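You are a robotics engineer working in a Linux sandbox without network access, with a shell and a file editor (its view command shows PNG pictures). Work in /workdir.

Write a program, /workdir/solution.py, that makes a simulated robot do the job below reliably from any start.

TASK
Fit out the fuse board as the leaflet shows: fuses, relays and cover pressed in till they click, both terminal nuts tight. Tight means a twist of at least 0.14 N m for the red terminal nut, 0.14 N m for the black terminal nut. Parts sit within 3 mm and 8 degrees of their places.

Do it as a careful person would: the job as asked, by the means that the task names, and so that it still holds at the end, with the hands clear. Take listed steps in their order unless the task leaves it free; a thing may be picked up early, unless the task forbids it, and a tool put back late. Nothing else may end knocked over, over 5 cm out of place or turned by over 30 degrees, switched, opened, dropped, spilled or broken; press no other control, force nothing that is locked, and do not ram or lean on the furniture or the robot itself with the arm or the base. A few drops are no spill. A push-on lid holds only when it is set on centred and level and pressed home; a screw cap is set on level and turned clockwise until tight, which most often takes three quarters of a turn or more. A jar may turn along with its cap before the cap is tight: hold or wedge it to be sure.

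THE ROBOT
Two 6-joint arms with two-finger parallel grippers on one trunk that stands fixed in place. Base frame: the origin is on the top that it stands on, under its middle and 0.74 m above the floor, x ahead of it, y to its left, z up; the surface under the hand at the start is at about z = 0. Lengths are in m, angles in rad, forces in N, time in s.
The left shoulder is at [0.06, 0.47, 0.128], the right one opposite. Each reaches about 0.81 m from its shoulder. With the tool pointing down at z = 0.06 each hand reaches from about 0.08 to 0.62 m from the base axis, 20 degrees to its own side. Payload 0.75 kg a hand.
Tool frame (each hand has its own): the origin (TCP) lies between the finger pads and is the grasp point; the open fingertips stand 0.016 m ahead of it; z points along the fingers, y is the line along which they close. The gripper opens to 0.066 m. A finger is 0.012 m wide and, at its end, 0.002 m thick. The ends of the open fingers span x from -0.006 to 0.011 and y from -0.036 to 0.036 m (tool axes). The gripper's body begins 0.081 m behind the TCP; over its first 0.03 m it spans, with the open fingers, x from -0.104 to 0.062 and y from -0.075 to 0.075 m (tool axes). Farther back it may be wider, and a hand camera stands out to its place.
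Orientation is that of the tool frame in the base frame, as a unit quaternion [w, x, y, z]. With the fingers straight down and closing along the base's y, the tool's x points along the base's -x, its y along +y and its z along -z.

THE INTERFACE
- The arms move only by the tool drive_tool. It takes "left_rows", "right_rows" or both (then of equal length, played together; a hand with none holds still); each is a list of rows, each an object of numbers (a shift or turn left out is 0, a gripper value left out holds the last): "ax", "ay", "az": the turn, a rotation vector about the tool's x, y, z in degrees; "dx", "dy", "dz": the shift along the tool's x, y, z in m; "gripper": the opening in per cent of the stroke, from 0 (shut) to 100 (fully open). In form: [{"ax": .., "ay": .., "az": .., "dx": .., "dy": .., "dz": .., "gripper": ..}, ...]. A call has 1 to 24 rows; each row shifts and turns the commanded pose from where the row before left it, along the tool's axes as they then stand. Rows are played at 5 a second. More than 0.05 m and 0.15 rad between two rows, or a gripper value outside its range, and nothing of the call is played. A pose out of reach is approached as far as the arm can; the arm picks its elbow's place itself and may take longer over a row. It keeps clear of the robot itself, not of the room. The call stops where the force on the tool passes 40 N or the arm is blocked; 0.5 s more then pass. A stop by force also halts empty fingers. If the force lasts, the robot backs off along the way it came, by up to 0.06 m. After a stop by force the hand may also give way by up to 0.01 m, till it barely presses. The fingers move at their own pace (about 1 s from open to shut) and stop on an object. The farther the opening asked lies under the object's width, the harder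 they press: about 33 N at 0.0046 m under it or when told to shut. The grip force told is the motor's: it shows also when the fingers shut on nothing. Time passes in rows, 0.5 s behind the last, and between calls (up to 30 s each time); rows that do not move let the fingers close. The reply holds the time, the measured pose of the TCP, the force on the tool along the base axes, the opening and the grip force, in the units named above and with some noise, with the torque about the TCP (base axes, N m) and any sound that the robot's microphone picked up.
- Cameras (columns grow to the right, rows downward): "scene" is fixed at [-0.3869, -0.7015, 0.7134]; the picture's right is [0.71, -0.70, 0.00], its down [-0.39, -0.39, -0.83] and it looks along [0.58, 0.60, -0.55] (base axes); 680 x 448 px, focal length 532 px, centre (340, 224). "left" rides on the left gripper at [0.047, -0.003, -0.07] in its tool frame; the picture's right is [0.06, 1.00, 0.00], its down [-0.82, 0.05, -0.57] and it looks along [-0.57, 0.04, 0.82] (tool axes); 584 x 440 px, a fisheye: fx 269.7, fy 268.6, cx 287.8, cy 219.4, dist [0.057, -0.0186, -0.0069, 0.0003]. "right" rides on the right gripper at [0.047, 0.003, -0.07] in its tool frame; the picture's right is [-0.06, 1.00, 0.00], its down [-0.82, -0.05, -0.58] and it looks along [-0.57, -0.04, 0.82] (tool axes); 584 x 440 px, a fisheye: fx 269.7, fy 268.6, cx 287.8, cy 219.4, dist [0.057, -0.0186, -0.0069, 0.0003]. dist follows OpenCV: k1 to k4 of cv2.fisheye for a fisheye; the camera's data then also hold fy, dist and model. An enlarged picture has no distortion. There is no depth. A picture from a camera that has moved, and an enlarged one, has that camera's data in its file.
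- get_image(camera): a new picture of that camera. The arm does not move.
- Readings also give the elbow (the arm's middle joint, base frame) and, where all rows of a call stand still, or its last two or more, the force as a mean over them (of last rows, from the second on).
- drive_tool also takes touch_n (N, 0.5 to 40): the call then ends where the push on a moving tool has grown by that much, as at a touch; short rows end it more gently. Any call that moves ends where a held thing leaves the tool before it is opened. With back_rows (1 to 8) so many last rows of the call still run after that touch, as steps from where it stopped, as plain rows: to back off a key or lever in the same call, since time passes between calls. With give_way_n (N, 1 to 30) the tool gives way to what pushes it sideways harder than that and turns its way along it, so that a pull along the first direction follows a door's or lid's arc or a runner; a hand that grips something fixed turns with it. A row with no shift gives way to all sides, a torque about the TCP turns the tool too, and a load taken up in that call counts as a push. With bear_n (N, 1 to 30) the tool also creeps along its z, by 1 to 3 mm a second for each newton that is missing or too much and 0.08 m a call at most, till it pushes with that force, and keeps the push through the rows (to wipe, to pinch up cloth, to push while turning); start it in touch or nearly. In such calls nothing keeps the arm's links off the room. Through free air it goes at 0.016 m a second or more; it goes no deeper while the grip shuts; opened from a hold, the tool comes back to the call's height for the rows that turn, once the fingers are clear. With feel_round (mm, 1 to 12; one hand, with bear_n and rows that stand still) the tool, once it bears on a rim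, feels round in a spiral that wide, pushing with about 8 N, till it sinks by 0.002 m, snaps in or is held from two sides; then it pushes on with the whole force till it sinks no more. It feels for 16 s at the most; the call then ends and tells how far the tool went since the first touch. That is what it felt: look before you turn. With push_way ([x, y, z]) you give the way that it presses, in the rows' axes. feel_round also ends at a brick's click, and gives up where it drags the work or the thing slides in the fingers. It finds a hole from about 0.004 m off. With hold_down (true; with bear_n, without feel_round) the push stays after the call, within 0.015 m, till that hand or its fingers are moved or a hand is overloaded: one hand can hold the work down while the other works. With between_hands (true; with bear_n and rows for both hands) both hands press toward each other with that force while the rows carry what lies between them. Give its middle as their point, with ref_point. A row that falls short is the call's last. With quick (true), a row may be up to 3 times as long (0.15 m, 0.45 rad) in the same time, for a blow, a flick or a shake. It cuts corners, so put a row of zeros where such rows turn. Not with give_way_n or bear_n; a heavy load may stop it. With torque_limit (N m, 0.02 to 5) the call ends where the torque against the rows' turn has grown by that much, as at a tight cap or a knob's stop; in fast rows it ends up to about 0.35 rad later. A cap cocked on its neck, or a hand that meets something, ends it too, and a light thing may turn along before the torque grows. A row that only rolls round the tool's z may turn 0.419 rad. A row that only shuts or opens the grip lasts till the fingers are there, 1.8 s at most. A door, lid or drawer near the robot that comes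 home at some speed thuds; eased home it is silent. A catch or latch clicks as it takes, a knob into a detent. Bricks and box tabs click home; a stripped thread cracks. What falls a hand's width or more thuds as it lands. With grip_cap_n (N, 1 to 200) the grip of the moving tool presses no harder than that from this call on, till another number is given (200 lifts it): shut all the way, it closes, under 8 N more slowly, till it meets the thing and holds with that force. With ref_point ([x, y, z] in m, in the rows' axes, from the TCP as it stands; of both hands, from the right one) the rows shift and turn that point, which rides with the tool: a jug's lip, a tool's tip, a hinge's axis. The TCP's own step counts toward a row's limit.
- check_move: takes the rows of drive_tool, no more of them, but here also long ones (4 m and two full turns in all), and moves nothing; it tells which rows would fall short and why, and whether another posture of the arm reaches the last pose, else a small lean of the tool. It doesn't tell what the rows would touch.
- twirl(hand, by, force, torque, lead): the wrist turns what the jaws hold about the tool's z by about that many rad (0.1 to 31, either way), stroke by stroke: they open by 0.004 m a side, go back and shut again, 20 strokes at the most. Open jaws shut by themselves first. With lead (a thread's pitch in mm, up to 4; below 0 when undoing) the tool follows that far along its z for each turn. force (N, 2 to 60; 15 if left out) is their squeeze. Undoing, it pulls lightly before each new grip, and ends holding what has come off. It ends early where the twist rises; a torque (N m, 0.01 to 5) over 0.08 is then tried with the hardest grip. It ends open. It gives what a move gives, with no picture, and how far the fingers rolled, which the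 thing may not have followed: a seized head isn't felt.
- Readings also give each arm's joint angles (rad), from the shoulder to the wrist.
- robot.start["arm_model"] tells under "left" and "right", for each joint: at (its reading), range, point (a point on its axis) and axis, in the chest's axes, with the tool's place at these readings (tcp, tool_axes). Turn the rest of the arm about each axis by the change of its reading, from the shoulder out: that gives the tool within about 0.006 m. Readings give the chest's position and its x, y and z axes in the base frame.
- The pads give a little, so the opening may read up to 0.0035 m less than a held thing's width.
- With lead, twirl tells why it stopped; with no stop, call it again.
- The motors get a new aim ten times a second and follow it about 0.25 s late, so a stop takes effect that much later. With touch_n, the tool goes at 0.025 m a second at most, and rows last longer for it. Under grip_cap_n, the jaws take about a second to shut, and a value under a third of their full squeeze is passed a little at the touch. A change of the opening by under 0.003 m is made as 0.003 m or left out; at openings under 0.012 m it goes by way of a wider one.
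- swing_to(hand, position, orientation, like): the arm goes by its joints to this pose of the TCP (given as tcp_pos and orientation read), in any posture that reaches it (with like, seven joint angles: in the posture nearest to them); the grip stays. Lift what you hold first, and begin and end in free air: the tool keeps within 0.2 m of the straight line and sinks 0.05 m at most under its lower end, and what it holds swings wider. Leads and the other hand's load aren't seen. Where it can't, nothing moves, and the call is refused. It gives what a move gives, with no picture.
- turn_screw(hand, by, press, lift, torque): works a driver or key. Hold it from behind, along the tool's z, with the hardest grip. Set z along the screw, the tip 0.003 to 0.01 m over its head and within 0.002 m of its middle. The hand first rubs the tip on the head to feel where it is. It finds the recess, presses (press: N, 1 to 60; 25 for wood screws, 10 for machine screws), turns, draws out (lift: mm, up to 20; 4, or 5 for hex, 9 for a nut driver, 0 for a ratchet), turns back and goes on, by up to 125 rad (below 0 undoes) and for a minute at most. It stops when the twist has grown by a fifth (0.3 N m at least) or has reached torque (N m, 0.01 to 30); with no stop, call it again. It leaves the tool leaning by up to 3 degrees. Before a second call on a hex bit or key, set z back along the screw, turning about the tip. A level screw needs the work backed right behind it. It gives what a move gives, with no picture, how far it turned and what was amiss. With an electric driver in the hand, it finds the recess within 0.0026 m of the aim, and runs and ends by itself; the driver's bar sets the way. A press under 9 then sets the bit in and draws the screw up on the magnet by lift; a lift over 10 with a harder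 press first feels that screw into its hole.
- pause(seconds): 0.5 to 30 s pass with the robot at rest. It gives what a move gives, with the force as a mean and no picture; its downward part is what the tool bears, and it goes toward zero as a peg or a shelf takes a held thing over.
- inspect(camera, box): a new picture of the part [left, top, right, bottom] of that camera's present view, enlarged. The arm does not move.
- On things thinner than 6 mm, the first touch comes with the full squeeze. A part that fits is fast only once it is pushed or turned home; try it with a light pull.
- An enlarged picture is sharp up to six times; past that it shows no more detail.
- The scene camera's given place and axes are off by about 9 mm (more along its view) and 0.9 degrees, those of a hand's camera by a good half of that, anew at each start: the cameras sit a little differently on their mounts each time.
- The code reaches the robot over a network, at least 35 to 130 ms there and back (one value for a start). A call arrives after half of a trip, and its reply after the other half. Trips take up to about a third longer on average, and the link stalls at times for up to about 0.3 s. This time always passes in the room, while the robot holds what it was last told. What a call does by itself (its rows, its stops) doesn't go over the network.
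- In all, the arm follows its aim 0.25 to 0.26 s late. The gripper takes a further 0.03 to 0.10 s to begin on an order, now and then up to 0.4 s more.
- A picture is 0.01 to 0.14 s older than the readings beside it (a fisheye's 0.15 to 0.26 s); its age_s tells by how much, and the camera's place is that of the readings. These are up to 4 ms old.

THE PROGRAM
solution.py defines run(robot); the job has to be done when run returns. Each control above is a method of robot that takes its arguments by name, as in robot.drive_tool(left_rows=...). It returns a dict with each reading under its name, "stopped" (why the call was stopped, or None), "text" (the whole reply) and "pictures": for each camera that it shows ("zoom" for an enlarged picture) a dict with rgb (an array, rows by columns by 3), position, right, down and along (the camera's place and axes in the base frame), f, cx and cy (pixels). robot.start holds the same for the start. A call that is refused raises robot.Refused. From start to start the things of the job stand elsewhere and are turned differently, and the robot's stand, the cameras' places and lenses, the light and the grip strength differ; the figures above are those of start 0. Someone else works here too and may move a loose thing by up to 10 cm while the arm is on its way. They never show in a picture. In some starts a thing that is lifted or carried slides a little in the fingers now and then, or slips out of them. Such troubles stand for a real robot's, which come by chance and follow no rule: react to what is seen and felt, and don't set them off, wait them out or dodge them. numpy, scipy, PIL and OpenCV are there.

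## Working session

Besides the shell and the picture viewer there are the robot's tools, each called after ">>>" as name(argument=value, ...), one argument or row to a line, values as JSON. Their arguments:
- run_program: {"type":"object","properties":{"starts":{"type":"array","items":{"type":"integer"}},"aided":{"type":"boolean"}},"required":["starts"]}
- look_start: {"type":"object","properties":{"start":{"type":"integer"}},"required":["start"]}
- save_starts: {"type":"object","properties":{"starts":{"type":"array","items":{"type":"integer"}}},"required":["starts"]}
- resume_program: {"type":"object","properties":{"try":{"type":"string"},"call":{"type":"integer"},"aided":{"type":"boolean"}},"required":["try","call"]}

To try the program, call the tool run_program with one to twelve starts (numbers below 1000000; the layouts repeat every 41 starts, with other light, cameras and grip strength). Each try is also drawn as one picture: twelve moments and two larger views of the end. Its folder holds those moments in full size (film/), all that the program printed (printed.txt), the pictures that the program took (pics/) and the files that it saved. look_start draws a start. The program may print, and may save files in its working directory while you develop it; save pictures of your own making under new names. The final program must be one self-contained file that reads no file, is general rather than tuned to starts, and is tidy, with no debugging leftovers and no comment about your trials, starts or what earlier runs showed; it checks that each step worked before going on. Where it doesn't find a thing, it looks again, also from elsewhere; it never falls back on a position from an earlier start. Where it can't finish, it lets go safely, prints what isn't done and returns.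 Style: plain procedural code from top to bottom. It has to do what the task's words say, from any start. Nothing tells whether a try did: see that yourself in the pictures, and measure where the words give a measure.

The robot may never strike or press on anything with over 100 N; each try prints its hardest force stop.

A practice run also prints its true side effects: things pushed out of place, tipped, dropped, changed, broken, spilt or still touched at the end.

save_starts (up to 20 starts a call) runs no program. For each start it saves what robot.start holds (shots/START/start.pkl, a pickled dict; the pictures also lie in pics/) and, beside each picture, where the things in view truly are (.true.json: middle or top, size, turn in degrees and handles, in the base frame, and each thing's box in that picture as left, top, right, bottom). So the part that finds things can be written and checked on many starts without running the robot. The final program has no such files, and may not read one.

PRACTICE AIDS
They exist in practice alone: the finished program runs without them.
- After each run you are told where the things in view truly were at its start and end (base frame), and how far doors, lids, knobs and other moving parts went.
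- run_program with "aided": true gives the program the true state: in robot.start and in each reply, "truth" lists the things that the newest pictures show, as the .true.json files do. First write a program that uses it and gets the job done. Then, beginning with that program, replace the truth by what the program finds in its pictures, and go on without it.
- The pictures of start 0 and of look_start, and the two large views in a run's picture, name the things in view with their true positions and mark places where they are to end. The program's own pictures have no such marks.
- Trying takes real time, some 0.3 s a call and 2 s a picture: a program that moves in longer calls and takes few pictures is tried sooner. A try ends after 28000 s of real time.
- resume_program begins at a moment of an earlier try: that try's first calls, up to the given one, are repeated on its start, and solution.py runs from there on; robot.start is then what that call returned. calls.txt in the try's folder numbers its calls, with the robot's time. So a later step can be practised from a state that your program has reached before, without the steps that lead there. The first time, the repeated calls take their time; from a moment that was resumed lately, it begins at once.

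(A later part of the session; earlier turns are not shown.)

```bash
cd /workdir/src; cat p6*
```

```text
# ---------------------------------------------------------------- finding the parts

HUES = {"red": 2, "orange": 23, "yellow": 49, "green": 131, "blue": -138, "cream": 47, "black": 0, "clear": -165}
DIRECTIONS = circle(0, 0, 1)


def balanced(job, view):
    """A view's picture in shares of the bare table's colour."""
    pixels = np.stack(grid(*[np.arange(0, size, 5.0) for size in view.grey.shape[::-1]]), -1)
    x, y, _ = carry(inverse(job.board), point_at_height(view, pixels, 0)).T
    bare = ((sample(view.free, pixels) > 0.9) & (np.abs(x + 0.05) < 0.55) & (np.abs(y + 0.05) < 0.3)
            & ((np.abs(x + 0.1) > 0.27) | (np.abs(y) > 0.085)))
    colours = sample(view.rgb, pixels[bare] if bare.sum() > 100 else pixels)
    return (view.rgb / np.median(colours[colours.sum(1) >= np.median(colours.sum(1))], 0)).astype(np.float32)


def chroma(image, colour):
    """Each pixel's colour as a complex number that is real for the given hue, and its brightness."""
    red, green, blue = np.moveaxis(blur(image, 0.9 if colour in ("cream", "clear") else 0.5), -1, 0)
    return (red - (green + blue) / 2 + 0.866j * (green - blue)) * np.exp(-1j * HUES[colour] * DEG), (red + green + blue) / 3


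def outline_image(view, colour):
    """A picture that rises from a part of this colour toward its surroundings."""
    tint, level = chroma(view.balanced, colour)
    if colour == "black":
        return 2 * level
    own = tint.real - np.minimum(np.abs(tint.imag), np.maximum(tint.real, 0)) * (colour != "clear")
    return (own * {"cream": -6, "clear": -12}.get(colour, -1.5)).astype(np.float32)


def likeness(image, colour):
    """How strongly each pixel shows a colour, and which pixels count as having it."""
    tint, level = chroma(image, colour)
    level = np.maximum(level, 0.12)
    tint /= level + 0.1
    along, aside = tint.real.astype(np.float32), np.abs(tint.imag)
    if colour == "black":
        shade = -np.log(level)
        sharp = np.hypot(*np.gradient(blur(shade, 0.6))) > 0.1
        return shade, (level < 0.55) & (np.abs(tint) < 0.13) & grown(sharp, 1)
    if colour == "cream":
        return 5 * along, (along > 0.06) & (aside < 0.6 * along) & (level > 0.35) & ~grown(np.abs(tint) > 0.3, 3)
    return along, (along > 0.3) & (aside < (0.5 if colour in ("green", "blue") else 0.2) * along)


def paint_solid(mask, view, pose, solid, value, grow):
    """Paint a box as the fisheye bends it."""
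    x, y, z = np.linspace(*solid, 2 if length(solid[1] - solid[0]) < 0.06 else 7).T
    for x_span in zip(x, x[1:]):
        for y_span in zip(y, y[1:]):
            corners = carry(inverse(view.pose) @ pose, np.stack(grid(x_span, y_span, z[[0, -1]]), -1))
            if (unit(corners)[:, 2] > 0.2).all():
                paint_hull(mask, project(view.lens, corners), value, grow)


def open_pixels(job, view, colour):
    """Where a part of this colour can be told from the fingers and the fixed things."""
    free, (sheet, _) = view.free.copy(), job.fixtures["leaflet"]
    solids = {"black": BOARD_SOLIDS[:3] + HOUSINGS, "clear": BOARD_SOLIDS[:2], "cream": RACK_SOLIDS + BOARD_SOLIDS[-4:]}.get(colour, BOARD_SOLIDS[-4:])
    for solid in solids:
        paint_solid(free, view, job.board, solid, 0, 2)
    for pose in np.concatenate([foot_plates(arm) for arm in job.arms]) if colour == "black" else ():
        paint_solid(free, view, pose, FOOT_PLATE, 0, 1)
    if job.leaflet_found:
        paint_solid(free, view, sheet, LEAFLET_FACE, 0, 0)
    return free


def blobs_in(job, view, colour):
    """Patches of a colour that are about as large as a part, with their extents in all directions."""
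    strength, mask = likeness(view.balanced, colour)
    free = open_pixels(job, view, colour)
    mask = ~grown(~grown(mask & (free > 0), 2), 2) if colour == "black" else grown(~grown(~grown(mask & (free > 0), 1), 2), 1)
    blobs = []
    for contour in cv2.findContours(mask.astype(np.uint8), cv2.RETR_EXTERNAL, cv2.CHAIN_APPROX_SIMPLE)[0]:
        hull, (left, top, width, height) = cv2.convexHull(contour), cv2.boundingRect(contour)
        spot = point_at_height(view, [left + (width - 1) / 2, top + (height - 1) / 2], 0.012)
        scale = length(spot - view.pose[:3, 3]) / view.lens.focal[0]
        if cv2.contourArea(hull) * scale ** 2 < 120 * MM ** 2 or max(width, height) * scale > 0.07 or scale > 2.3 * MM:
            continue
        corner = np.maximum([left - 6, top - 6], 0)
        crop = np.s_[corner[1]:top + height + 6, corner[0]:left + width + 6]
        values, usable = strength[crop], free[crop] > 0
        own = cv2.fillConvexPoly(np.zeros(values.shape, np.uint8), hull - corner, 1) > 0
        ring = grown(own, 4) & ~grown(own, 2) & usable
        inside, outside = np.median(values[own]), np.median(values[ring]) if ring.any() else np.inf
        if inside - outside < 0.22:
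            continue
        fine = blur(cv2.resize(values, None, fx=3, fy=3), 2)
        brink = (np.hypot(*np.gradient(fine)) > 0.03 * (inside - outside)) & (cv2.Laplacian(fine, -1) < 0)
        brink &= np.kron(grown(own, 1) & usable, np.ones((3, 3), bool)) & (fine > 0.3 * inside + 0.7 * outside)
        if brink.sum() < 30:
            continue
        outline = (np.argwhere(brink)[:, ::-1] - 1) / 3 + corner
        reach = outline @ DIRECTIONS.T
        whole = sample(free, outline[reach.argmax(0)] + 2 * DIRECTIONS) > 0.99
        blobs.append(Record(view=view, extents=reach.max(0) + 0.2, whole=whole,
                            scale=scale, spot=spot, ray=unit(spot - view.pose[:3, 3])))
    return blobs


def meeting_point(blobs):
    """The point nearest to the blobs' lines of sight; one line alone meets the usual height of a part."""
    across = [np.eye(3) - np.outer(blob.ray, blob.ray) for blob in blobs]
    level = np.diag([0, 0, 0.003])
    return np.linalg.solve(sum(across) + level, sum(a @ blob.spot for a, blob in zip(across, blobs)) + level @ blobs[0].spot)


def group_blobs(blobs):
    """Sets of blobs from different views that show the same thing, the best attested first."""
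    groups = []
    while True:
        best = []
        for index, first in enumerate(blobs):
            for second in blobs[index + 1:]:
                if second.view is not first.view and length(second.spot - first.spot) < 0.06:
                    point = meeting_point([first, second])
                    near = {id(b.view): b for b in blobs if length(np.cross(b.ray, point - b.spot)) < 4 * MM + 2.5 * b.scale}
                    if -0.006 < point[2] < 0.055 and len(near) > len(best):
                        best = list(near.values())
        if len(best) < 2:
            return groups
        groups.append(best)
        blobs = [blob for blob in blobs if not any(blob is taken for taken in best)]


def outline_misfit(kind, blobs, poses):
    """Move each pose to where the blobs put it; return the poses and how badly their outlines then fit, in mm."""
    poses = poses.copy()
    for _ in range(2):
        normal, pull, misfit = np.eye(3) * 3000, 0, 0
        for blob in blobs:
            ways = DIRECTIONS[blob.whole]
            gap = blob.extents[blob.whole] - (pixels_of(blob.view, carry(poses, kind.hull)) @ ways.T).max(1)
            gap -= kind.model.rounding / blob.scale
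            move = gap @ ways @ inverse(ways.T @ ways + 0.1 * np.eye(2))
            misfit += np.minimum(np.abs(gap - move @ ways.T), 5).sum(1)
            middle = poses[:, :3, 3].mean(0)
            slopes = (pixels_of(blob.view, middle + 1e-5 * np.eye(3)) - pixels_of(blob.view, middle[None])) / 1e-5 @ ways.T
            normal, pull = normal + slopes @ slopes.T, pull + gap @ slopes.T
        poses[:, :3, 3] += pull @ inverse(normal)
    return poses, misfit / max(sum(blob.whole.sum() * MM / blob.scale for blob in blobs), 1)


def rest_poses(kind, yaws):
    """The ways a kind lies on the table, about the middle of its body."""
    return spin(Z, np.array(yaws) * DEG) @ shift(z=-kind.rest[2, 3]) @ kind.rest


def leans_on_nothing(job, colour, point):
    things = [*job.fixtures.values(), *((part.pose, part.kind.solids) for part in job.parts
                                        if part.pose is not None and part.colour != colour)]
    return gaps(point[None, None], 0, [obstacle(pose, solid) for pose, solids in things for solid in solids], -1)[0] > 0.026


def laid_flat(kind, pose):
    """The nearest pose in which a part lies on the table on one of its faces."""
    up = pose[2, :3]
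    face = up * (np.abs(up) == np.abs(up).max())
    pose = pose @ from_twist(np.r_[unit(np.cross(face, up)) * np.arccos(min(length(face), 1)), 0, 0, 0])
    return shift(z=-carry(pose, kind.skin)[:, 2].min()) @ pose


def fit_outlines(job, kind, blobs, in_the_open):
    """The pose of the body that best explains some blobs, and its misfit in mm. Lying at rest is preferred."""
    middle = shift(*meeting_point(blobs))
    poses, misfits = outline_misfit(kind, blobs, middle @ rest_poses(kind, np.arange(0, 180, 180 if kind is NUT else 2)))
    resting = poses[misfits.argmin()]
    misfit = misfits.min() + max(abs(resting[2, 3] - kind.rest[2, 3]) / MM - 3, 0) / 8
    if resting[2, 3] - kind.rest[2, 3] < (3 if kind is FUSE else 5) * MM:
        resting[2, 3] += 0.75 * (kind.rest[2, 3] - resting[2, 3])
    lenience = 0.12 if kind is FUSE and not in_the_open else 0.6
    if misfit < 0.15 + lenience:
        return resting, misfit
    turns = from_twist(np.c_[Rotation.random(1500, job.random).as_rotvec(), np.zeros((1500, 3))])
    poses, misfits = outline_misfit(kind, blobs, np.concatenate([middle @ turns, resting[None]]))
    for spread in (8, 4, 2, 1):
        best = poses[np.argsort(misfits)[:8]]
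        twists = job.random.normal(0, np.r_[[spread * DEG] * 3, 0, 0, 0], (240, 6))
        poses, misfits = outline_misfit(kind, blobs, np.concatenate([best, np.repeat(best, 30, 0) @ from_twist(twists)]))
    return (poses[misfits.argmin()], misfits.min() + lenience) if misfits.min() + lenience < misfit else (resting, misfit)


def leg_evidence(kind, pose, blobs):
    """Whether the views show (above 0) or deny the edges of a part's blades or pins in this pose."""
    rises = [np.zeros(20)]
    for blob in blobs:
        view, shown = blob.view, outline_misfit(kind, [blob], pose[None])[0][0]
        beside = view.free.copy()
        paint_hull(beside, pixels_of(view, carry(shown, box_corners(kind.solids[0]))), 0, 2)
        edges = visible_edges(kind.legs, shown, view, beside)
        if len(edges.pixels):
            across, along = edges.across[:, None], edges.across[:, None, ::-1] * [1, -1]
            line = edges.pixels[:, None] + np.arange(-3, 3.1)[:, None] * across
            profiles = [sample(view.balanced, line + k * along) for k in (-1.5, 0, 1.5)]
            steps = length(sum(profiles)[:, 2:] - sum(profiles)[:, :-2]) / 3
            sharpness = steps.max(1) - steps.min(1) - 0.5 * length(profiles[0] - profiles[2]).mean(1)
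            rises.append(np.clip(sharpness, 0, 0.25) - 0.045)
    return np.concatenate(rises).mean()


def choose_end(job, kind, pose, blobs):
    """Turn a fitted body so that its legs are where the views and the ground allow. Also tells how sure that is."""
    poses = pose @ kind.ends
    ground = [obstacle(job.board, solid) for solid in job.fixtures["board"][1]]
    room = gaps(carry(poses, kind.skin), 0, ground) / MM
    scores = np.array([leg_evidence(kind, pose, blobs) for pose in poses]) - 0.02 * np.maximum(np.abs(room) - 4, 0)
    if kind is not FUSE:
        scores += 0.1 * poses[:, 2, 2]
    return poses[scores.argmax()], np.diff(np.sort(scores))[-1]


def identify(job, colour, blobs):
    """Which kind of part a group of blobs shows and how it lies, or None."""
    kinds = {kind.name: kind for named, kind, _ in STEPS if named == colour}.values()
    in_the_open = leans_on_nothing(job, colour, meeting_point(blobs))
    (pose, misfit), kind = min(((fit_outlines(job, kind, blobs, in_the_open), kind) for kind in kinds), key=lambda fit: fit[0][1])
    if misfit > (2.0 if colour in ("black", "cream") else 3.5):
        return None
    pose, sureness = choose_end(job, kind, pose, blobs)
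    sunk = max(-carry(pose, kind.skin)[:, 2].min() - 0.5 * MM, 0)
    return Record(kind=kind, pose=laid_flat(kind, pose) if in_the_open else shift(z=sunk) @ pose, misfit=misfit,
                  sureness=sureness, scale=sorted(blob.scale for blob in blobs)[1])


def cached_blobs(job, view, colour):
    if colour not in view.blobs:
        view.blobs[colour] = blobs_in(job, view, colour)
    return view.blobs[colour]


def points_at(blob, part):
    return part.pose is not None and length(np.cross(blob.ray, part.pose[:3, 3] - blob.spot)) < 0.014


def in_plain_sight(job, view, part):
    eye, middle = view.pose[:3, 3], part.pose[:3, 3]
    pixels = pixels_of(view, carry(part.pose, part.kind.hull))
    return length(eye - middle) < 0.25 and sample(open_pixels(job, view, part.colour), pixels).mean() > 0.6


def update_parts(job, views):
    """Bring the places of the loose parts up to date with some views. A part that has gone loses its place."""
    for colour in list(HUES)[:-1]:
        parts = [part for part in job.parts if part.colour == colour]
        loose = [part for part in parts if not part.fitted]
        blobs = [blob for view in views for blob in cached_blobs(job, view, colour)] if loose else []
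        blobs = [blob for blob in blobs if not any(part.fitted and points_at(blob, part) for part in parts)]
        finds = [find for find in (identify(job, colour, group) for group in group_blobs(blobs)) if find]
        for part in loose:
            if part.pose is not None:
                same = [find for find in finds if length(find.pose[:3, 3] - part.pose[:3, 3]) < 0.018]
                finds = [find for find in finds if not any(find is other for other in same)]
                if same and same[0].scale < max(part.scale, 0.9 * MM):
                    part.pose = None
                    finds.append(Record(**{**vars(same[0]), "misfit": 0}))
                elif not same and in_plain_sight(job, views[-1], part) and not any(
                        points_at(blob, part) for blob in cached_blobs(job, views[-1], colour)):
                    part.pose = None
        for find in sorted(finds, key=lambda find: find.misfit):
            for part in loose:
                if part.pose is None and part.kind is find.kind:
                    part.pose, part.sureness, part.scale, part.seen_from = find.pose, find.sureness, find.scale, views[-1].pose
                    break
    cover = job.parts[-1]
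    if cover.pose is None or length(views[-1].target - cover.pose[:3, 3]) < 0.03:
        find_cover(job, cover, views)


def find_cover(job, cover, views):
    """Find the clear cover by its tint, and measure it by its outline."""
    shots = [(view, outline_image(view, "clear"), open_pixels(job, view, "clear")) for view in views]
    tints = [np.clip(-image, -0.3, 0.6) * free * (view.balanced[..., 1] > 0.45) for view, image, free in shots]
    score, place = best_rectangle(table_map(views, tints, 0.03), (0.207, 0.127), np.arange(0, 180, 3) * DEG, (0, 0.65, -0.62, 0.62))
    fit = fit_edges(COVER.model, on_table(*place) @ COVER.rest, shots, [12, 8, 5, 4, 3, 2, 2], np.r_[0.003, 0.003, 0.1, 0.02, 0.02, 0.002], 0.06)
    if score > 0.25 and fit.matched > 150 and fit.share > 0.4:
        cover.pose, cover.sureness, cover.seen_from = fit.pose, 1.0, views[-1].pose
    else:
        cover.pose = None


def search(job, wanted, views, centre=None):
    """Look over the table, the least seen places first, until the wanted parts have been found."""
    spots = np.stack(grid(np.arange(-0.04, 0.62, 0.03), np.arange(-0.52, 0.6, 0.03), [0.01]), -1)
    worth = (gaps(spots[:, None], 0, obstacles_for(job, job.arms[0], planning=True)) > 0).astype(float)
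    if centre is not None:
        worth *= 1 + 20 * (length(spots - centre) < 0.12)
    nearness = np.exp(-(length(spots[:, None] - spots) / 0.11) ** 2)
    views = list(views)
    for _ in range(26):
        if views:
            update_parts(job, views)
        if all(part.pose is not None for part in wanted):
            return
        seen = sum((sample(view.free, pixels_of(view, spots)) * (length(spots - view.pose[:3, 3]) < 0.5) for view in views), 0)
        target = spots[(nearness @ (worth * 0.45 ** seen) * (worth > 0)).argmax()]
        worth *= 1 - 0.7 * np.exp(-(length(spots - target) / 0.06) ** 2)
        near = [view for view in views if length(view.target - target) < 0.1]
        view = look_at(job, target, 0.32, [10, 25], near, 0.03)
        views += [view] if view else []


def look_at(job, target, distance, slants, unlike, room, arm=None):
    """Glance at a point with the given or else the nearer arm, or with the other if that one cannot."""
    for arm in sorted(job.arms, key=lambda other: (other is not arm, -other.side * (target[1] + 0.04))):
        view = glance(job, arm, target, distance, slants, unlike, room)
        if view:
            return view
    return None


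def examine(job, part):
    """Look closely at a part from different sides until it is clear how it lies."""
    views, target = [], part.pose[:3, 3]
    for _ in range(5):
        view = look_at(job, target, 0.26 if part.kind is COVER else 0.16, [12, 27, 42], views[-2:], 0.01, views[0].arm if views else None)
        views += [view] if view else []
        if len(views) > 1:
            update_parts(job, views[-3:])
            if part.pose is None:
                return search(job, [part], views[-2:], target)
            if part.seen_from is views[-1].pose and part.sureness > 0.05 and length(part.pose[:3, 3] - target) < 0.04:
                return
            target = part.pose[:3, 3]
```

```bash
cd /workdir/src; cat p7* p9*
```

```text
# ---------------------------------------------------------------- planning a grip
# A grip is the tool's pose in the part's frame.

PAD_END = np.array([4.5, 0, 16.3]) * MM
PAD_POINTS = PAD_END + np.stack(grid(np.linspace(-4, 4, 5), [0], -np.arange(1, 22, 2)), -1) * MM
PAD_PLACES = np.stack(grid(np.arange(-10.5, 10.6, 1.5), [0], np.arange(-10, 12.1, 1)), -1) * MM
APPROACH = 0.035


def grip_turns(across, leans):
    """Turns of the tool: about the part's z, and then leaning (camera upward at positive angles)."""
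    across, leans = grid(np.array(across) * DEG, np.array(leans) * DEG)
    return spin(Z, across) @ spin(Y, np.pi + leans)


def fitting_turns(kind):
    """The turns of the tool with which a kind is put on the board, and what each costs."""
    across = np.array({NUT.name: np.arange(0, 360, 30), COVER.name: [0, 180]}.get(kind.name, np.arange(0, 360, 90)))
    leans = np.array({FUSE.name: [-10, 0, 10, 20, 28, *range(36, 52, 3)], NUT.name: [0]}.get(kind.name, [-20, -10, 0, 10, 20, 30, 40, 48]))
    turned, leant = grid(across, leans)
    costs = 0.04 * np.abs(leant - 3) if kind is not FUSE else 0.1 * np.maximum(leant - 42, 0) + 1.5 * (turned % 180 == 90)
    return grip_turns(across, leans), costs


def jaw_span(kind, grip):
    """The line in a part on which the fingers close, and where on it the pads meet the part."""
    way = grip[:3, 1] if kind is NUT else np.round(grip[:3, 1])
    if way[2] and kind is FUSE:
        return way, np.sort(kind.skin @ way)[[0, -1]]
    return way, np.array([-1, 1]) * (kind.half[0] if kind is NUT else np.abs(way) @ kind.half)


def held_width(kind, grip):
    return np.ptp(jaw_span(kind, grip)[1])


def posture_cost(joints):
    return 0.15 / np.maximum(joint_room(joints), 1e-3)


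def firm_grips(kind, turn):
    """The grips with one turn of the tool at which both pads bear on the part, and their costs."""
    way, span = jaw_span(kind, turn)
    grips = shift(*way * span.mean()) @ turn @ shift(*(PAD_PLACES - PAD_END).T)
    counts = []
    for end in span:
        pads = carry(grips, PAD_POINTS + [0, end - span.mean(), 0]) - end * way
        touching = (np.abs(pads) < kind.half - 0.7 * MM).all(2)
        if kind is FUSE and end * way[2] < 0:
            on_blade = touching & (np.abs(np.abs(pads[..., 1]) - BLADE_Y * MM) < 4 * MM)
            counts += [2 * (on_blade & (side * pads[..., 0] > 0)).sum(1) for side in (-1, 1)]
        counts.append(touching.sum(1))
    count = np.min(counts, 0)
    middle = (pads * touching[..., None]).sum(1) / np.maximum(counts[-1], 1)[:, None]
    costs = 40 / np.maximum(count, 1) + length(0.8 * grips[:, :2, 3] if kind is NUT else 0.3 * middle[:, :2]) / MM
    return grips[count >= 7], costs[count >= 7]


def best_grip(kind, turn, start, goal, obstacles, worth):
    """The best grip for one turn of the tool, if any costs less than it is worth; with the room for the fingers in mm."""
    grips, costs = firm_grips(kind, turn)
    best, width = Record(cost=worth, grip=None), held_width(kind, turn)
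    for spare, extra in ((0.012, 0), (0.006, 1)):
        closing = np.vstack([finger_spheres(width + gap)[:160] for gap in (0, spare)])
        at_start, at_goal = np.vstack([closing, finger_spheres(width + spare) - [0, 0, 0.012, 0]]), finger_spheres(width + 0.005)
        lowest = np.minimum(*(carry(pose @ grips, closing[:, :3])[..., 2].min(1) for pose in (start, goal)))
        order = np.argsort(costs)
        for some in np.array_split(order[lowest[order] > 1.1 * MM], 6):
            if len(some) and costs[some[0]] + extra < best.cost:
                room = gaps(carry(start @ grips[some], at_start[:, :3]), at_start[:, 3], obstacles, -1) / MM
                later = gaps(carry(goal @ grips[some], at_goal[:, :3]), at_goal[:, 3], obstacles, -1) / MM
                tightness = 0.8 * np.maximum(4 - room, 0) + 2 * np.maximum(2 - room, 0) + 0.8 * np.maximum(4 - later, 0)
                total = np.where((room > -0.5) & (later > 1.5), costs[some] + extra + tightness, np.inf)
                if total.min() < best.cost:
                    best = Record(cost=total.min(), grip=grips[some[total.argmin()]], opening=width + spare, room=room[total.argmin()])
    return best


def failures_like(part, tools):
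    """How often the fingers have failed to get a part from about these poses of the tool."""
    return sum((tools[:, :3, 2] @ failed[:3, 2] > 0.96) & (np.abs(tools[:, :3, 1] @ failed[:3, 1]) > 0.96)
               & (length(tools[:, :3, 3] - failed[:3, 3]) < 0.03) for failed in part.failed_grips)


def cramp(arm, route):
    """The cost of postures that bring the hand near the arm's own foot; infinite if the robot won't go there."""
    return next((cost for cost, slack in ((0, 1), (4, 0), (8, -0.5)) if allowed(arm, [arm.rest, *route + slack * ELBOW_SLACK])), np.inf)


def plan_move(job, part, start, goals, turns, turn_costs):
    """The best arm, grip and goal for taking a part from one pose to one of some others, or None."""
    kind, options = part.kind, []
    for arm in job.arms:
        at_start = solve_joints(arm, start @ turns @ shift(z=-0.012))
        for goal in goals:
            at_goal = solve_joints(arm, goal @ turns @ shift(z=-0.012))
            costs = turn_costs + posture_cost(at_start) + posture_cost(at_goal) + 0.1 * effort(at_start, at_goal)
            costs += 2 * np.maximum((start @ turns)[:, 2, 2] + 0.75, 0) + 2 * np.maximum((goal @ turns)[:, 2, 2] + 0.75, 0)
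            usable = (costs < 12) & ((start @ turns)[:, 2, 2] < -0.4) & ((goal @ turns)[:, 2, 2] < -0.4)
            costs += 4 * failures_like(part, start @ turns)
            options += [(costs[index], arm, goal, turns[index]) for index in np.flatnonzero(usable)]
    around = {arm.name: obstacles_for(job, arm, part, planning=True) for arm in job.arms}
    best = Record(cost=np.inf)
    for cost, arm, goal, turn in sorted(options, key=lambda option: option[0]):
        if cost + (1.7 if kind is NUT else 1.2) > best.cost:
            break
        obstacles = around[arm.name] + [obstacle(pose, leg) for pose in (start, goal) for leg in kind.solids[1:] if kind is COVER]
        plan = best_grip(kind, turn, start, goal, obstacles, best.cost - cost)
        if plan.grip is not None:
            pick, place = start @ plan.grip, goal @ plan.grip
            joints = solve_joints(arm, np.array([pick, pick @ shift(z=-APPROACH), shift(z=0.04) @ pick, place, shift(z=0.05) @ place]))
            room = clearance(arm, joints, plan.opening, obstacles, fingers=False)
            if joint_room(joints).min() > 0.03 and (room > [0.005, 0.005, 0.005, 0.014, 0.014]).all():
                plan.cost += cost + cramp(arm, joints[[1, 0, 2]]) + cramp(arm, joints[[4, 3]])
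                if plan.cost < best.cost:
                    best = Record(**vars(plan), arm=arm, part=part, turn=turn, start=start, goal=goal)
    return best if np.isfinite(best.cost) else None


def seats(job, part):
    return job.board @ shift(*np.array(part.seat) * MM) @ spin(Z, np.arange(0, 360, 30 if part.kind is NUT else 180) * DEG)


def plan_fitting(job, part, start):
    return plan_move(job, part, start, seats(job, part), *fitting_turns(part.kind))


def free_places(job, part, rest):
    """Poses on the table, turned all ways, with room for the part and the fingers."""
    spots = np.stack(grid(np.arange(0.1, 0.52, 0.025), np.arange(-0.45, 0.46, 0.025), [0.045]), -1)
    radius = length(carry(rest, part.kind.skin)[:, :2]).max() + (0.005 if part.kind is COVER else 0.03)
    ring = np.c_[np.vstack([circle(0, 0, radius), circle(0, 0, radius / 2, 8)]), np.full(32, -0.04)]
    spots = spots[gaps(spots[:, None] + ring, 0, obstacles_for(job, job.arms[0], part, planning=True), -1) > 0]
    return (shift(*spots.T[:2])[:, None] @ spin(Z, np.arange(0, 360, 30) * DEG) @ rest).reshape(-1, 4, 4)


def plan_lifts(job, part, rolls):
    """The ways to lift a part, with the fingers square to it or rolled sideways; a fuse also from head to blade tip."""
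    turns = grip_turns(np.arange(0, 360, 30 if part.kind is NUT else 90), np.arange(-180, 180, 10))
    if part.kind is FUSE:
        turns = np.concatenate([turns, spin(X, 90 * DEG) @ grip_turns([0, 180], np.arange(-180, 180, 10))])
    turns = (turns[:, None] @ spin(X, np.array(rolls) * DEG)).reshape(-1, 4, 4)
    plans = (plan_move(job, part, part.pose, [shift(z=0.05) @ part.pose], turn[None], 0)
             for turn in turns[(part.pose @ turns)[:, 2, 2] < -0.4])
    return [plan for plan in plans if plan]


def plan_placing(job, part, rest, lifts):
    """A move that leaves a part in some attitude on a free place; if at rest, on one from which it can be fitted."""
    kind, (turns, costs) = part.kind, fitting_turns(part.kind)
    places = free_places(job, part, rest)
    ease = np.full(len(places), 50.0)
    for arm in job.arms:
        at_seat = np.min([posture_cost(solve_joints(arm, seat @ turns)) for seat in seats(job, part)], 0)
        tools = (places @ inverse(rest) @ kind.rest)[:, None] @ turns
        ease = np.minimum(ease, (posture_cost(solve_joints(arm, tools)) + at_seat + costs + 50 * (tools[..., 2, 2] > -0.6)).min(1))
    ease += 3 * length(places[:, :3, 3] - part.pose[:3, 3]) + job.random.uniform(0, 0.6, len(places))
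    plans = []
    for place in places[np.argsort(ease)[:40]] if lifts else ():
        plan = plan_move(job, part, part.pose, place @ spin(Z, np.arange(2) * np.pi), np.array([lift.turn for lift in lifts]), 0)
        onward = plan and (plan_fitting(job, part, place) if rest is kind.rest else plan)
        plans += [(plan.cost + 2 * onward.cost, plan)] if onward else []
        if len(plans) == 4:
            break
    return min(plans, key=lambda rated: rated[0])[1] if plans else None


def plan_setting_down(job, part):
    """A move that brings a part nearer to being fitted: to rest, on its side, or just out of a tight place as it lies."""
    lifts = plan_lifts(job, part, [0])
    for rest in part.kind.rests:
        plan = plan_placing(job, part, rest, [lift for lift in lifts if lift.cost < 7])
        if plan:
            return plan
    lifts = sorted(lifts + plan_lifts(job, part, [] if part.kind is NUT else [-15, 15]), key=lambda lift: lift.cost)
    drop = max(carry(part.pose, part.kind.skin)[:, 2].min() - 0.003, 0)
    return plan_placing(job, part, shift(*-part.pose[:2, 3], -drop) @ part.pose, lifts[:5])


# ---------------------------------------------------------------- the job

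def name_of(part):
    return f"the {part.colour} {part.kind.name}"


def fit_part(job, part):
    plan = fetch(job, part)
    put_in(job, plan.arm, plan.goal)
    if part.kind is NUT:
        screw_down(plan.arm, plan.goal)
    part.fitted = True
    let_go(plan.arm)
    part.pose = plan.goal


def free_hands(job):
    """After a setback: put a held part back where it was taken, note a lost one, and lift the hands clear."""
    for arm in job.arms:
        part, tool = arm.held, tool_pose(arm)
        try:
            if holds(arm):
                if tool[2, 3] < 0.1:
                    creep(arm, shift(z=0.03) @ tool)
                set_down(job, arm, arm.plan.start)
            elif part is not None:
                part.pose, part.last_place, arm.held = None, tool[:3, 3] * [1, 1, 0], None
                set_fingers(arm, arm.plan.opening)
                glide(arm, shift(z=0.03) @ tool)
        except Setback as setback:
            print(f"Could not put {name_of(part)} back: {setback}.")


def persist(job, what, step, tries):
    """Do a step, and try again after a setback. Tells whether it worked."""
    for _ in range(tries):
        try:
            if not any(arm.held for arm in job.arms):
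                step()
                return True
        except (Setback, job.robot.Refused, ValueError) as setback:
            print(f"Setback with {what}: {setback}.")
        free_hands(job)
    return False


def make_job(robot):
    sounds = []
    parts = [Record(colour=colour, kind=kind, seat=seat, pose=None, last_place=None, fitted=False, scale=1, sureness=0,
                    seen_from=None, failed_grips=[]) for colour, kind, seat in STEPS]
    return Record(robot=robot, arms=[make_arm(robot, "left", 1, sounds), make_arm(robot, "right", -1, sounds)], parts=parts,
                  sightings=[], board_place=np.zeros(3), leaflet_found=False, random=np.random.default_rng(0))


def run(robot):
    job = make_job(robot)
    if persist(job, "the first look round", lambda: search(job, job.parts, survey(job)), 3):
        for part in job.parts:
            persist(job, name_of(part), lambda: part.fitted or fit_part(job, part), 10)
            if not (part.fitted and persist(job, "a loose part", lambda: press_again(job, part.pose[:3, 3]), 2)):
                break
    for arm in job.arms:
        persist(job, f"the {arm.name} arm's way back", lambda: travel(job, arm, arm.rest), 3)
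    undone = [name_of(part) for part in job.parts if not part.fitted]
    if latched(job.arms[0]) < sum(part.fitted and part.kind is not NUT for part in job.parts):
        undone.append("a part that has come loose")
    print(f"Not done: {', '.join(undone)}." if undone else "The fuse board is fitted out.")
```

```bash
cd /workdir/src; cat p8*; cat ../dev/rec.py; cat ../dev/ed.py; cat ../dev/brief.py
```

```text
# ---------------------------------------------------------------- handling a part

def refit(job, view, part, guesses, free, spread, axes, reach):
    """Measure a part in one view, starting from some guesses at its pose. None if it does not show."""
    view.balanced = balanced(job, view)
    model, image = part.kind.model, outline_image(view, part.colour)
    coarse = view, np.maximum(image, -0.25), free
    if part.kind is NUT and unit(view.pose[:3, 3] - guesses[0][:3, 3]) @ guesses[0][:3, 2] > 0.6:
        model, image, guesses, spread = NUT_HOLE, view.grey, guesses[:1], spread * [0.01, 0.01, 0.01, 1, 1, 0.1]
        coarse = view, image, free
    fits = [fit_edges(model, guess, [coarse], [5, 4, 3, 2, 2], spread, 0.05, axes)
            for guess in [guesses[0], *search_edges(model, guesses, coarse, reach)]]
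    best = max(fits, key=lambda fit: fit.share)
    fit = fit_edges(model, best.pose, [(view, image, free)], [2.5, 2, 1.5], spread, 0.05, axes)
    return fit if fit.share > 0.4 else None


def holds(arm):
    return arm.held is not None and abs(arm.width + MM - held_width(arm.held.kind, inverse(arm.in_hand))) < 3.5 * MM


def measure_in_hand(job, arm, view):
    """Find how the held part sits between the fingers; it is taken to have turned only where nothing else fits."""
    if not holds(arm):
        raise Setback("it has slipped out of the fingers")
    tool, cover = tool_pose(arm, view.joints), arm.held.kind is COVER
    guesses = tool @ arm.in_hand @ from_twist(np.outer(np.array([0, -8, 8, -16, 16]) * DEG, np.r_[arm.in_hand[1, :3], 0, 0, 0]))
    free = view.free if cover else np.ones_like(view.free)
    for count, pitch, reach, share in ((1, 0.02 if cover else 0.004, 12, 0.55), (5, 0.05, 28, 0.7)):
        fit = refit(job, view, arm.held, guesses[:count], free, np.r_[0.01, pitch, 0.01, 0.004, 0.0005, 0.004], tool, reach)
        if fit is not None and fit.share > share:
            arm.in_hand = inverse(tool) @ fit.pose
            return fit
    return None


def pick_up(job, plan):
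    arm, part = plan.arm, plan.part
    use(job, arm)
    travel(job, arm, solve_joints(arm, part.pose @ plan.grip @ shift(z=-APPROACH)), plan.opening)
    view = look(arm)
    fit = refit(job, view, part, [part.pose], view.free, np.r_[0.01, 0.01, 0.04, 0.003, 0.003, 0.002], np.eye(4), 24)
    if fit is None:
        raise Setback("it is not where it was")
    part.pose = fit.pose
    part.failed_grips.append(part.pose @ plan.grip)
    play = np.clip(0.4 * plan.room, 0.7, 2) * MM
    for back, tolerance in ((0.015, play), (0.006, 2 * play), (0, 0.8 * MM)):
        glide(arm, part.pose @ plan.grip @ shift(z=-back), tolerance=tolerance)
        grip = inverse(part.pose) @ tool_pose(arm)
        if apart(grip, plan.grip @ shift(z=-back))[0] > 0.0045:
            raise Setback("something is in the fingers' way")
    set_fingers(arm, 0)
    arm.held, arm.plan, arm.in_hand = part, plan, inverse(plan.grip) @ shift(*(plan.grip - grip)[:3, 3])
    arm.in_hand[1, 3] = inverse(plan.grip)[1, 3]
    if not holds(arm):
        raise Setback("the fingers did not get it")
    glide(arm, shift(z=0.04) @ tool_pose(arm))
    measure_in_hand(job, arm, look(arm))
    part.failed_grips = []


def has_room(job, arm, tool):
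    """Whether the hand, with the fingers as they are, can be at this pose."""
    joints, obstacles, fingers = solve_joints(arm, tool[None]), obstacles_for(job, arm), finger_spheres(arm.width)
    return (joint_room(joints)[0] > -0.03 and clearance(arm, joints, arm.width, obstacles, fingers=False)[0] > 0.004
            and gaps(carry(tool, fingers[:, :3])[None], fingers[:, 3], obstacles)[0] > -MM)


def let_go(arm):
    arm.held.pose, arm.held = tool_pose(arm) @ arm.in_hand, None
    set_fingers(arm, arm.width + 0.007)
    glide(arm, shift(z=0.04) @ tool_pose(arm))


def set_down(job, arm, place):
    """Set the held part down at a place; if it has slid in the fingers, as nearly so as the hand can."""
    planned = place @ arm.plan.grip
    travel(job, arm, solve_joints(arm, shift(z=0.03) @ planned))
    measure_in_hand(job, arm, look(arm))
    tool = place @ inverse(arm.in_hand)
    if not has_room(job, arm, tool):
        sunk = carry(place, arm.held.kind.skin)[:, 2].min() - carry(planned, load_of(arm))[:, 2].min()
        tool = shift(z=max(sunk, 0)) @ planned
    glide(arm, shift(z=0.004) @ tool)
    creep(arm, shift(z=-0.0005) @ tool)
    let_go(arm)


def fetch(job, part):
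    """Get a part into a hand, first setting it down elsewhere if need be. Returns the plan for fitting it."""
    for _ in range(5):
        if part.pose is None:
            search(job, [part], [], part.last_place)
        if part.pose is not None:
            examine(job, part)
        if part.pose is None:
            raise Setback("it is not to be seen")
        plan = direct = plan_fitting(job, part, part.pose)
        if direct is None or direct.room < 2 or part.failed_grips:
            other = plan_setting_down(job, part)
            plan = other if direct is None or other and other.cost + 2 < direct.cost else direct
        if plan is None:
            raise Setback("the fingers cannot get at it")
        pick_up(job, plan)
        if plan is direct:
            return plan
        set_down(job, plan.arm, plan.goal)
    raise Setback("no grip brings it to its place")


# ---------------------------------------------------------------- pressing a part in

def latched(arm):
    """How many parts have been heard to click in and stay in."""
    return sum(sound.count("snap") - sound.count("pop") for sound in arm.sounds)


def line_up(job, arm, seat, height, tolerance=np.inf):
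    """Look at the held part and the board, and hold the part over its seat. Returns the seat as seen."""
    view = look(arm)
    measure_in_hand(job, arm, view)
    fit = fit_board(job, view)
    seen = (job.board if fit is None else fit.pose) @ inverse(job.board) @ seat
    if not has_room(job, arm, seat @ inverse(arm.in_hand)):
        raise Setback("it has slid too far in the fingers")
    glide(arm, shift(z=height) @ seen @ inverse(arm.in_hand), tolerance=tolerance)
    return seen


def height_over(arm, seat):
    return (inverse(seat) @ tool_pose(arm) @ arm.in_hand)[2, 3]


def feel_round(arm):
    """Let the arm feel for the opening under the part that it holds, and take the push off again."""
    rows, down = arm.name + "_rows", [float(value) for value in -tool_pose(arm)[2, :3]]
    take_readings(arm, arm.robot.drive_tool(**{rows: [{"dz": 0.0}] * 2}, bear_n=9, feel_round=4, push_way=down))
    if not arm.stopped:
        nudge = dict(zip(("dx", "dy", "dz"), (0.002 * value for value in down)))
        take_readings(arm, arm.robot.drive_tool(**{rows: [nudge] * 6}, touch_n=0.5))
    arm.aim = arm.joints


def press_home(arm, depth):
    """Push the tool down by some depth, and then harder and harder until something clicks."""
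    before, path = latched(arm), straight(arm, shift(z=-max(depth, 0)) @ tool_pose(arm), step=0.003)
    aims = led_aims(arm, path)
    for force in (11, 17, 23, 29):
        lead = push_lead(arm, path[-1], np.array([0, 0, -force]))
        if not drive(arm, aims + [path[-1] + lead] * 2, pace=0.25) or latched(arm) > before:
            break
        aims = []
    drive(arm, [arm.joints], pace=0.4)


def put_in(job, arm, seat):
    """Bring the held part to its seat, and press it till it clicks or, if it is a nut, leave it on its stud."""
    kind = arm.held.kind
    travel(job, arm, solve_joints(arm, shift(z=kind.entry + 0.022) @ seat @ arm.plan.grip))
    for _ in range(3):
        line_up(job, arm, seat, kind.entry + 0.007)
        seen = line_up(job, arm, seat, kind.entry + 0.0025, 0.9 * MM)
        before = latched(arm)
        creep(arm, shift(z=kind.catch - 0.006) @ seen @ inverse(arm.in_hand))
        if latched(arm) <= before and height_over(arm, seen) > kind.catch - 0.003:
            feel_round(arm)
        if latched(arm) <= before and height_over(arm, seen) < kind.catch - 0.0025:
            if kind is NUT:
                return
            press_home(arm, height_over(arm, seen))
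        if latched(arm) > before:
            return
        creep(arm, shift(z=kind.entry + 0.016 - height_over(arm, seen)) @ tool_pose(arm))
    raise Setback("it does not go in")


def hand_above(job, point, yaws):
    """Take a hand, fingers down, to 4 cm above a point, at the handiest of some turns. Returns its arm."""
    tools = shift(*point) @ spin(Z, yaws) @ spin(Y, np.pi)
    options = [(posture_cost(joints), arm, joints) for arm in job.arms for joints in solve_joints(arm, shift(z=0.04) @ tools)]
    _, arm, joints = min(options, key=lambda option: option[0])
    use(job, arm)
    travel(job, arm, joints)
    return arm


def press_again(job, near):
    """Press with the fingertips on the fitted parts, the nearest first, while one of them is not clicked in."""
    pressed = [part for part in job.parts if part.fitted and part.kind is not NUT]
    for part in sorted(pressed, key=lambda part: length(part.pose[:3, 3] - near)):
        if latched(job.arms[0]) >= len(pressed):
            return
        top = part.pose[:3, 3] + [0, 0, part.kind.half[2]]
        arm = hand_above(job, top + [0, 0, PAD_END[2]], job.board_place[2] + np.arange(2) * np.pi + (part.kind is COVER) * np.pi / 2)
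        set_fingers(arm, 0.01)
        glide(arm, shift(*(top + [0, 0, 0.007] - carry(tool_pose(arm), PAD_END[None])[0])) @ tool_pose(arm), tolerance=MM)
        press_home(arm, 0.007)
        glide(arm, shift(z=0.04) @ tool_pose(arm))
    if latched(job.arms[0]) < len(pressed):
        raise Setback("a part has come loose and does not click in again")


# ---------------------------------------------------------------- tightening a nut

WRIST_TURN = 2.7
NUT_TURNS = 4.5


def roll_to(arm, angle, **options):
    """Turn the wrist alone. Tells whether it got there without a stop."""
    return drive(arm, [np.r_[arm.aim[:5], angle]], **options)


def grip_nut(arm, stud, roll, inward):
    """Grip a nut on its stud anew, with the wrist at this angle and the nut so far inward on the pads."""
    set_fingers(arm, 0.036)
    joints = solve_joints(arm, shift(*stud) @ shift(z=0.0095) @ spin(Y, np.pi))
    joints[5] = roll
    follow(arm, [joints])
    glide(arm, tool_pose(arm, joints) @ shift(x=-inward), tolerance=1.3 * MM)
    set_fingers(arm, 0)
    if not holds(arm):
        raise Setback("it is not on its stud")


def twist_home(arm):
    """Turn a gripped nut on in small steps. Tells whether it bears a twist well over the one asked for."""
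    twists = []
    for _ in range(12):
        roll_to(arm, arm.aim[5] + 0.06)
        twists.append(arm.twist)
        if len(twists) > 2 and np.mean(twists[-3:]) > 0.29:
            break
    roll_to(arm, arm.joints[5])
    return np.mean(twists[-3:]) > 0.21 and holds(arm)


def screw_down(arm, seat):
    """Run the held nut down its stud, stroke by stroke, and tighten it. One that jams high up is eased back."""
    stud, turned = np.r_[(tool_pose(arm) @ arm.in_hand)[:2, 3], seat[2, 3]], 0
    drive(arm, [arm.joints + push_lead(arm, arm.joints, np.array([0, 0, -4.0]))])
    for _ in range(16):
        start = arm.joints[5]
        free = roll_to(arm, WRIST_TURN, torque_limit=0.12)
        turned += arm.joints[5] - start
        if not free:
            grip_nut(arm, stud, 0, 0.0025)
            if twist_home(arm):
                if turned > NUT_TURNS * 2 * np.pi:
                    return
                roll_to(arm, -WRIST_TURN)
                turned -= WRIST_TURN
        grip_nut(arm, stud, -WRIST_TURN, 0)
    raise Setback("it does not get tight")
import pickle as _pk, time as _tm, os as _os, sys as _sys
np.set_printoptions(precision=2,suppress=True,linewidth=200,legacy="1.25")
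_KINDS=dict(F=FUSE,R=RELAY,N=NUT,C=COVER); _V=[]
import builtins as _b
_out=None
def print(*a,**k):
    global _out
    if 'file' in k and k['file'] is not _sys.stdout: return _b.print(*a,**k)
    if _out is None: _out=open('dev.txt','w')
    k.pop('file',None); k['flush']=True; _b.print(*a,file=_out,**k)
    if str(a[0]).startswith(('END','Not done','The fuse board')) or _os.getcwd().startswith('/tmp'): _b.print(*a,**k)
class Rec:
    """dev: logs every call and reply"""
    def __init__(s,robot,n=0): s._r=robot; s.start=robot.start; s.Refused=robot.Refused; s.t=0; s.n=n; s.f=open('log.txt','w'); s.zooms=[]
    def __getattr__(s,n):
        f=getattr(s._r,n)
        def g(**kw):
            s.n+=1; r=f(**kw); s.t=r.get('t',s.t)
            h='right' if 'right_rows' in kw or 'right' in (kw.get('hand'),kw.get('camera')) else 'left'
            fr=_sys._getframe(1); who=[]
            while fr and len(who)<6: who.append(fr.f_code.co_name); fr=fr.f_back
            odd=[l for l in r['text'].split('\n') if not l.startswith(('t:','left_','right_','left joints','right joints','chest','stops so'))] if n!='get_image' else ''
            if n=='check_move': odd=r['text'][:150]
            print(s.n,s.t,n,h,'<'.join(w for w in who if w not in('drive','follow','<module>')),{k:(len(v) if 'rows' in k else v) for k,v in kw.items()},*[r.get(h+k,'') for k in('_tcp_pos','_wrist_force','_wrist_torque','_grip_width')],odd,file=s.f,flush=True)
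            return r
        return g
def pack(v): return dict(arm=v.arm.name,joints=v.joints,width=v.width,lens=v.lens,rgb=v.rgb.astype(np.uint8))
_look=look
def look(arm):
    v=_look(arm); _V.append(dict(pack(v),n=arm.robot.n,tag=_sys._getframe(1).f_code.co_name,errors=arm.errors.copy(),held=arm.held and (arm.held.colour,arm.held.kind.name),in_hand=arm.in_hand)); return v
def tw(p): return to_twist(p)*np.repeat([57.3,1000],3)
def dump_views(robot): _pk.dump((dict(robot.start),_V),open('views.pkl','wb'))
class _P(_pk.Pickler):
    def persistent_id(s,o):
        if isinstance(o,Rec): return 'robot'
        if isinstance(o,Record):
            if hasattr(o,'rgb'): return 'view'
            for k,v in _KINDS.items():
                if o is v: return k
def checkpoint(job,note=''):
    n=job.arms[0].robot.n; _P(open(f'ck{n}.pkl','wb')).dump(job); print('CK',n,note)
def restore(robot,run,n):
    robot=Rec(robot,n)
    class U(_pk.Unpickler):
        def persistent_load(s,k): return robot if k=='robot' else None if k=='view' else _KINDS[k]
    return robot,U(open(f'/workdir/runs/{run}/ck{n}.pkl','rb')).load()
def sub(f,a,b,n=1):
    f='/workdir/src/'+f; s=open(f).read(); assert s.count(a)==n,(f,a,s.count(a)); open(f,'w').write(s.replace(a,b))
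def func(f,name,new):
    """replace top-level def name (up to the next top-level statement)"""
    import re
    f='/workdir/src/'+f; s=open(f).read(); m=re.search(r'^def %s\(.*?(?=^\S|\Z)'%name,s,re.S|re.M); assert m,(f,name)
    tail='\n\n\n' if m.end()<len(s) else '\n'
    open(f,'w').write(s[:m.start()]+(new.strip('\n')+tail if new.strip() else '')+s[m.end():])
def app(f,t): open('/workdir/src/'+f,'a').write(t)
import sys,re
for d in sys.argv[1:]:
    print('==',d)
    import os
    for l in open(f'/workdir/runs/{d}/'+('dev.txt' if os.path.exists(f'/workdir/runs/{d}/dev.txt') else 'printed.txt')):
        l=l.rstrip(); w=l.split()
        if not w: continue
        if w[0]=='PART': print('\n'+' '.join(w[1:]),end=' ')
        elif w[0]=='stage': print('stage(cpu%s)'%w[-1],end=' ')
        elif w[0]=='pick': print(w[2][0]+w[4],end=' ')
        elif w[0]=='felt': print('felt',end=' ')
        elif w[0]=='twist': print('twist',w[-1],end=' ')
        elif w[0]=='search': print('search',l.split('missing')[1],end=' ')
        elif w[0]=='inhand':
            v=[float(x) for x in l.split('[')[1].split(']')[0].split()]
            if abs(v[1])>3 or max(map(abs,v[3:]))>2.5: print('SLID',w[1],w[2],[round(x) for x in v],end=' ')
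        elif w[0] not in('CK','exam','refit','board','lined','crept','pressed','RECOVER'): print('\n   ',l[:170],end=' ')
    print()
```

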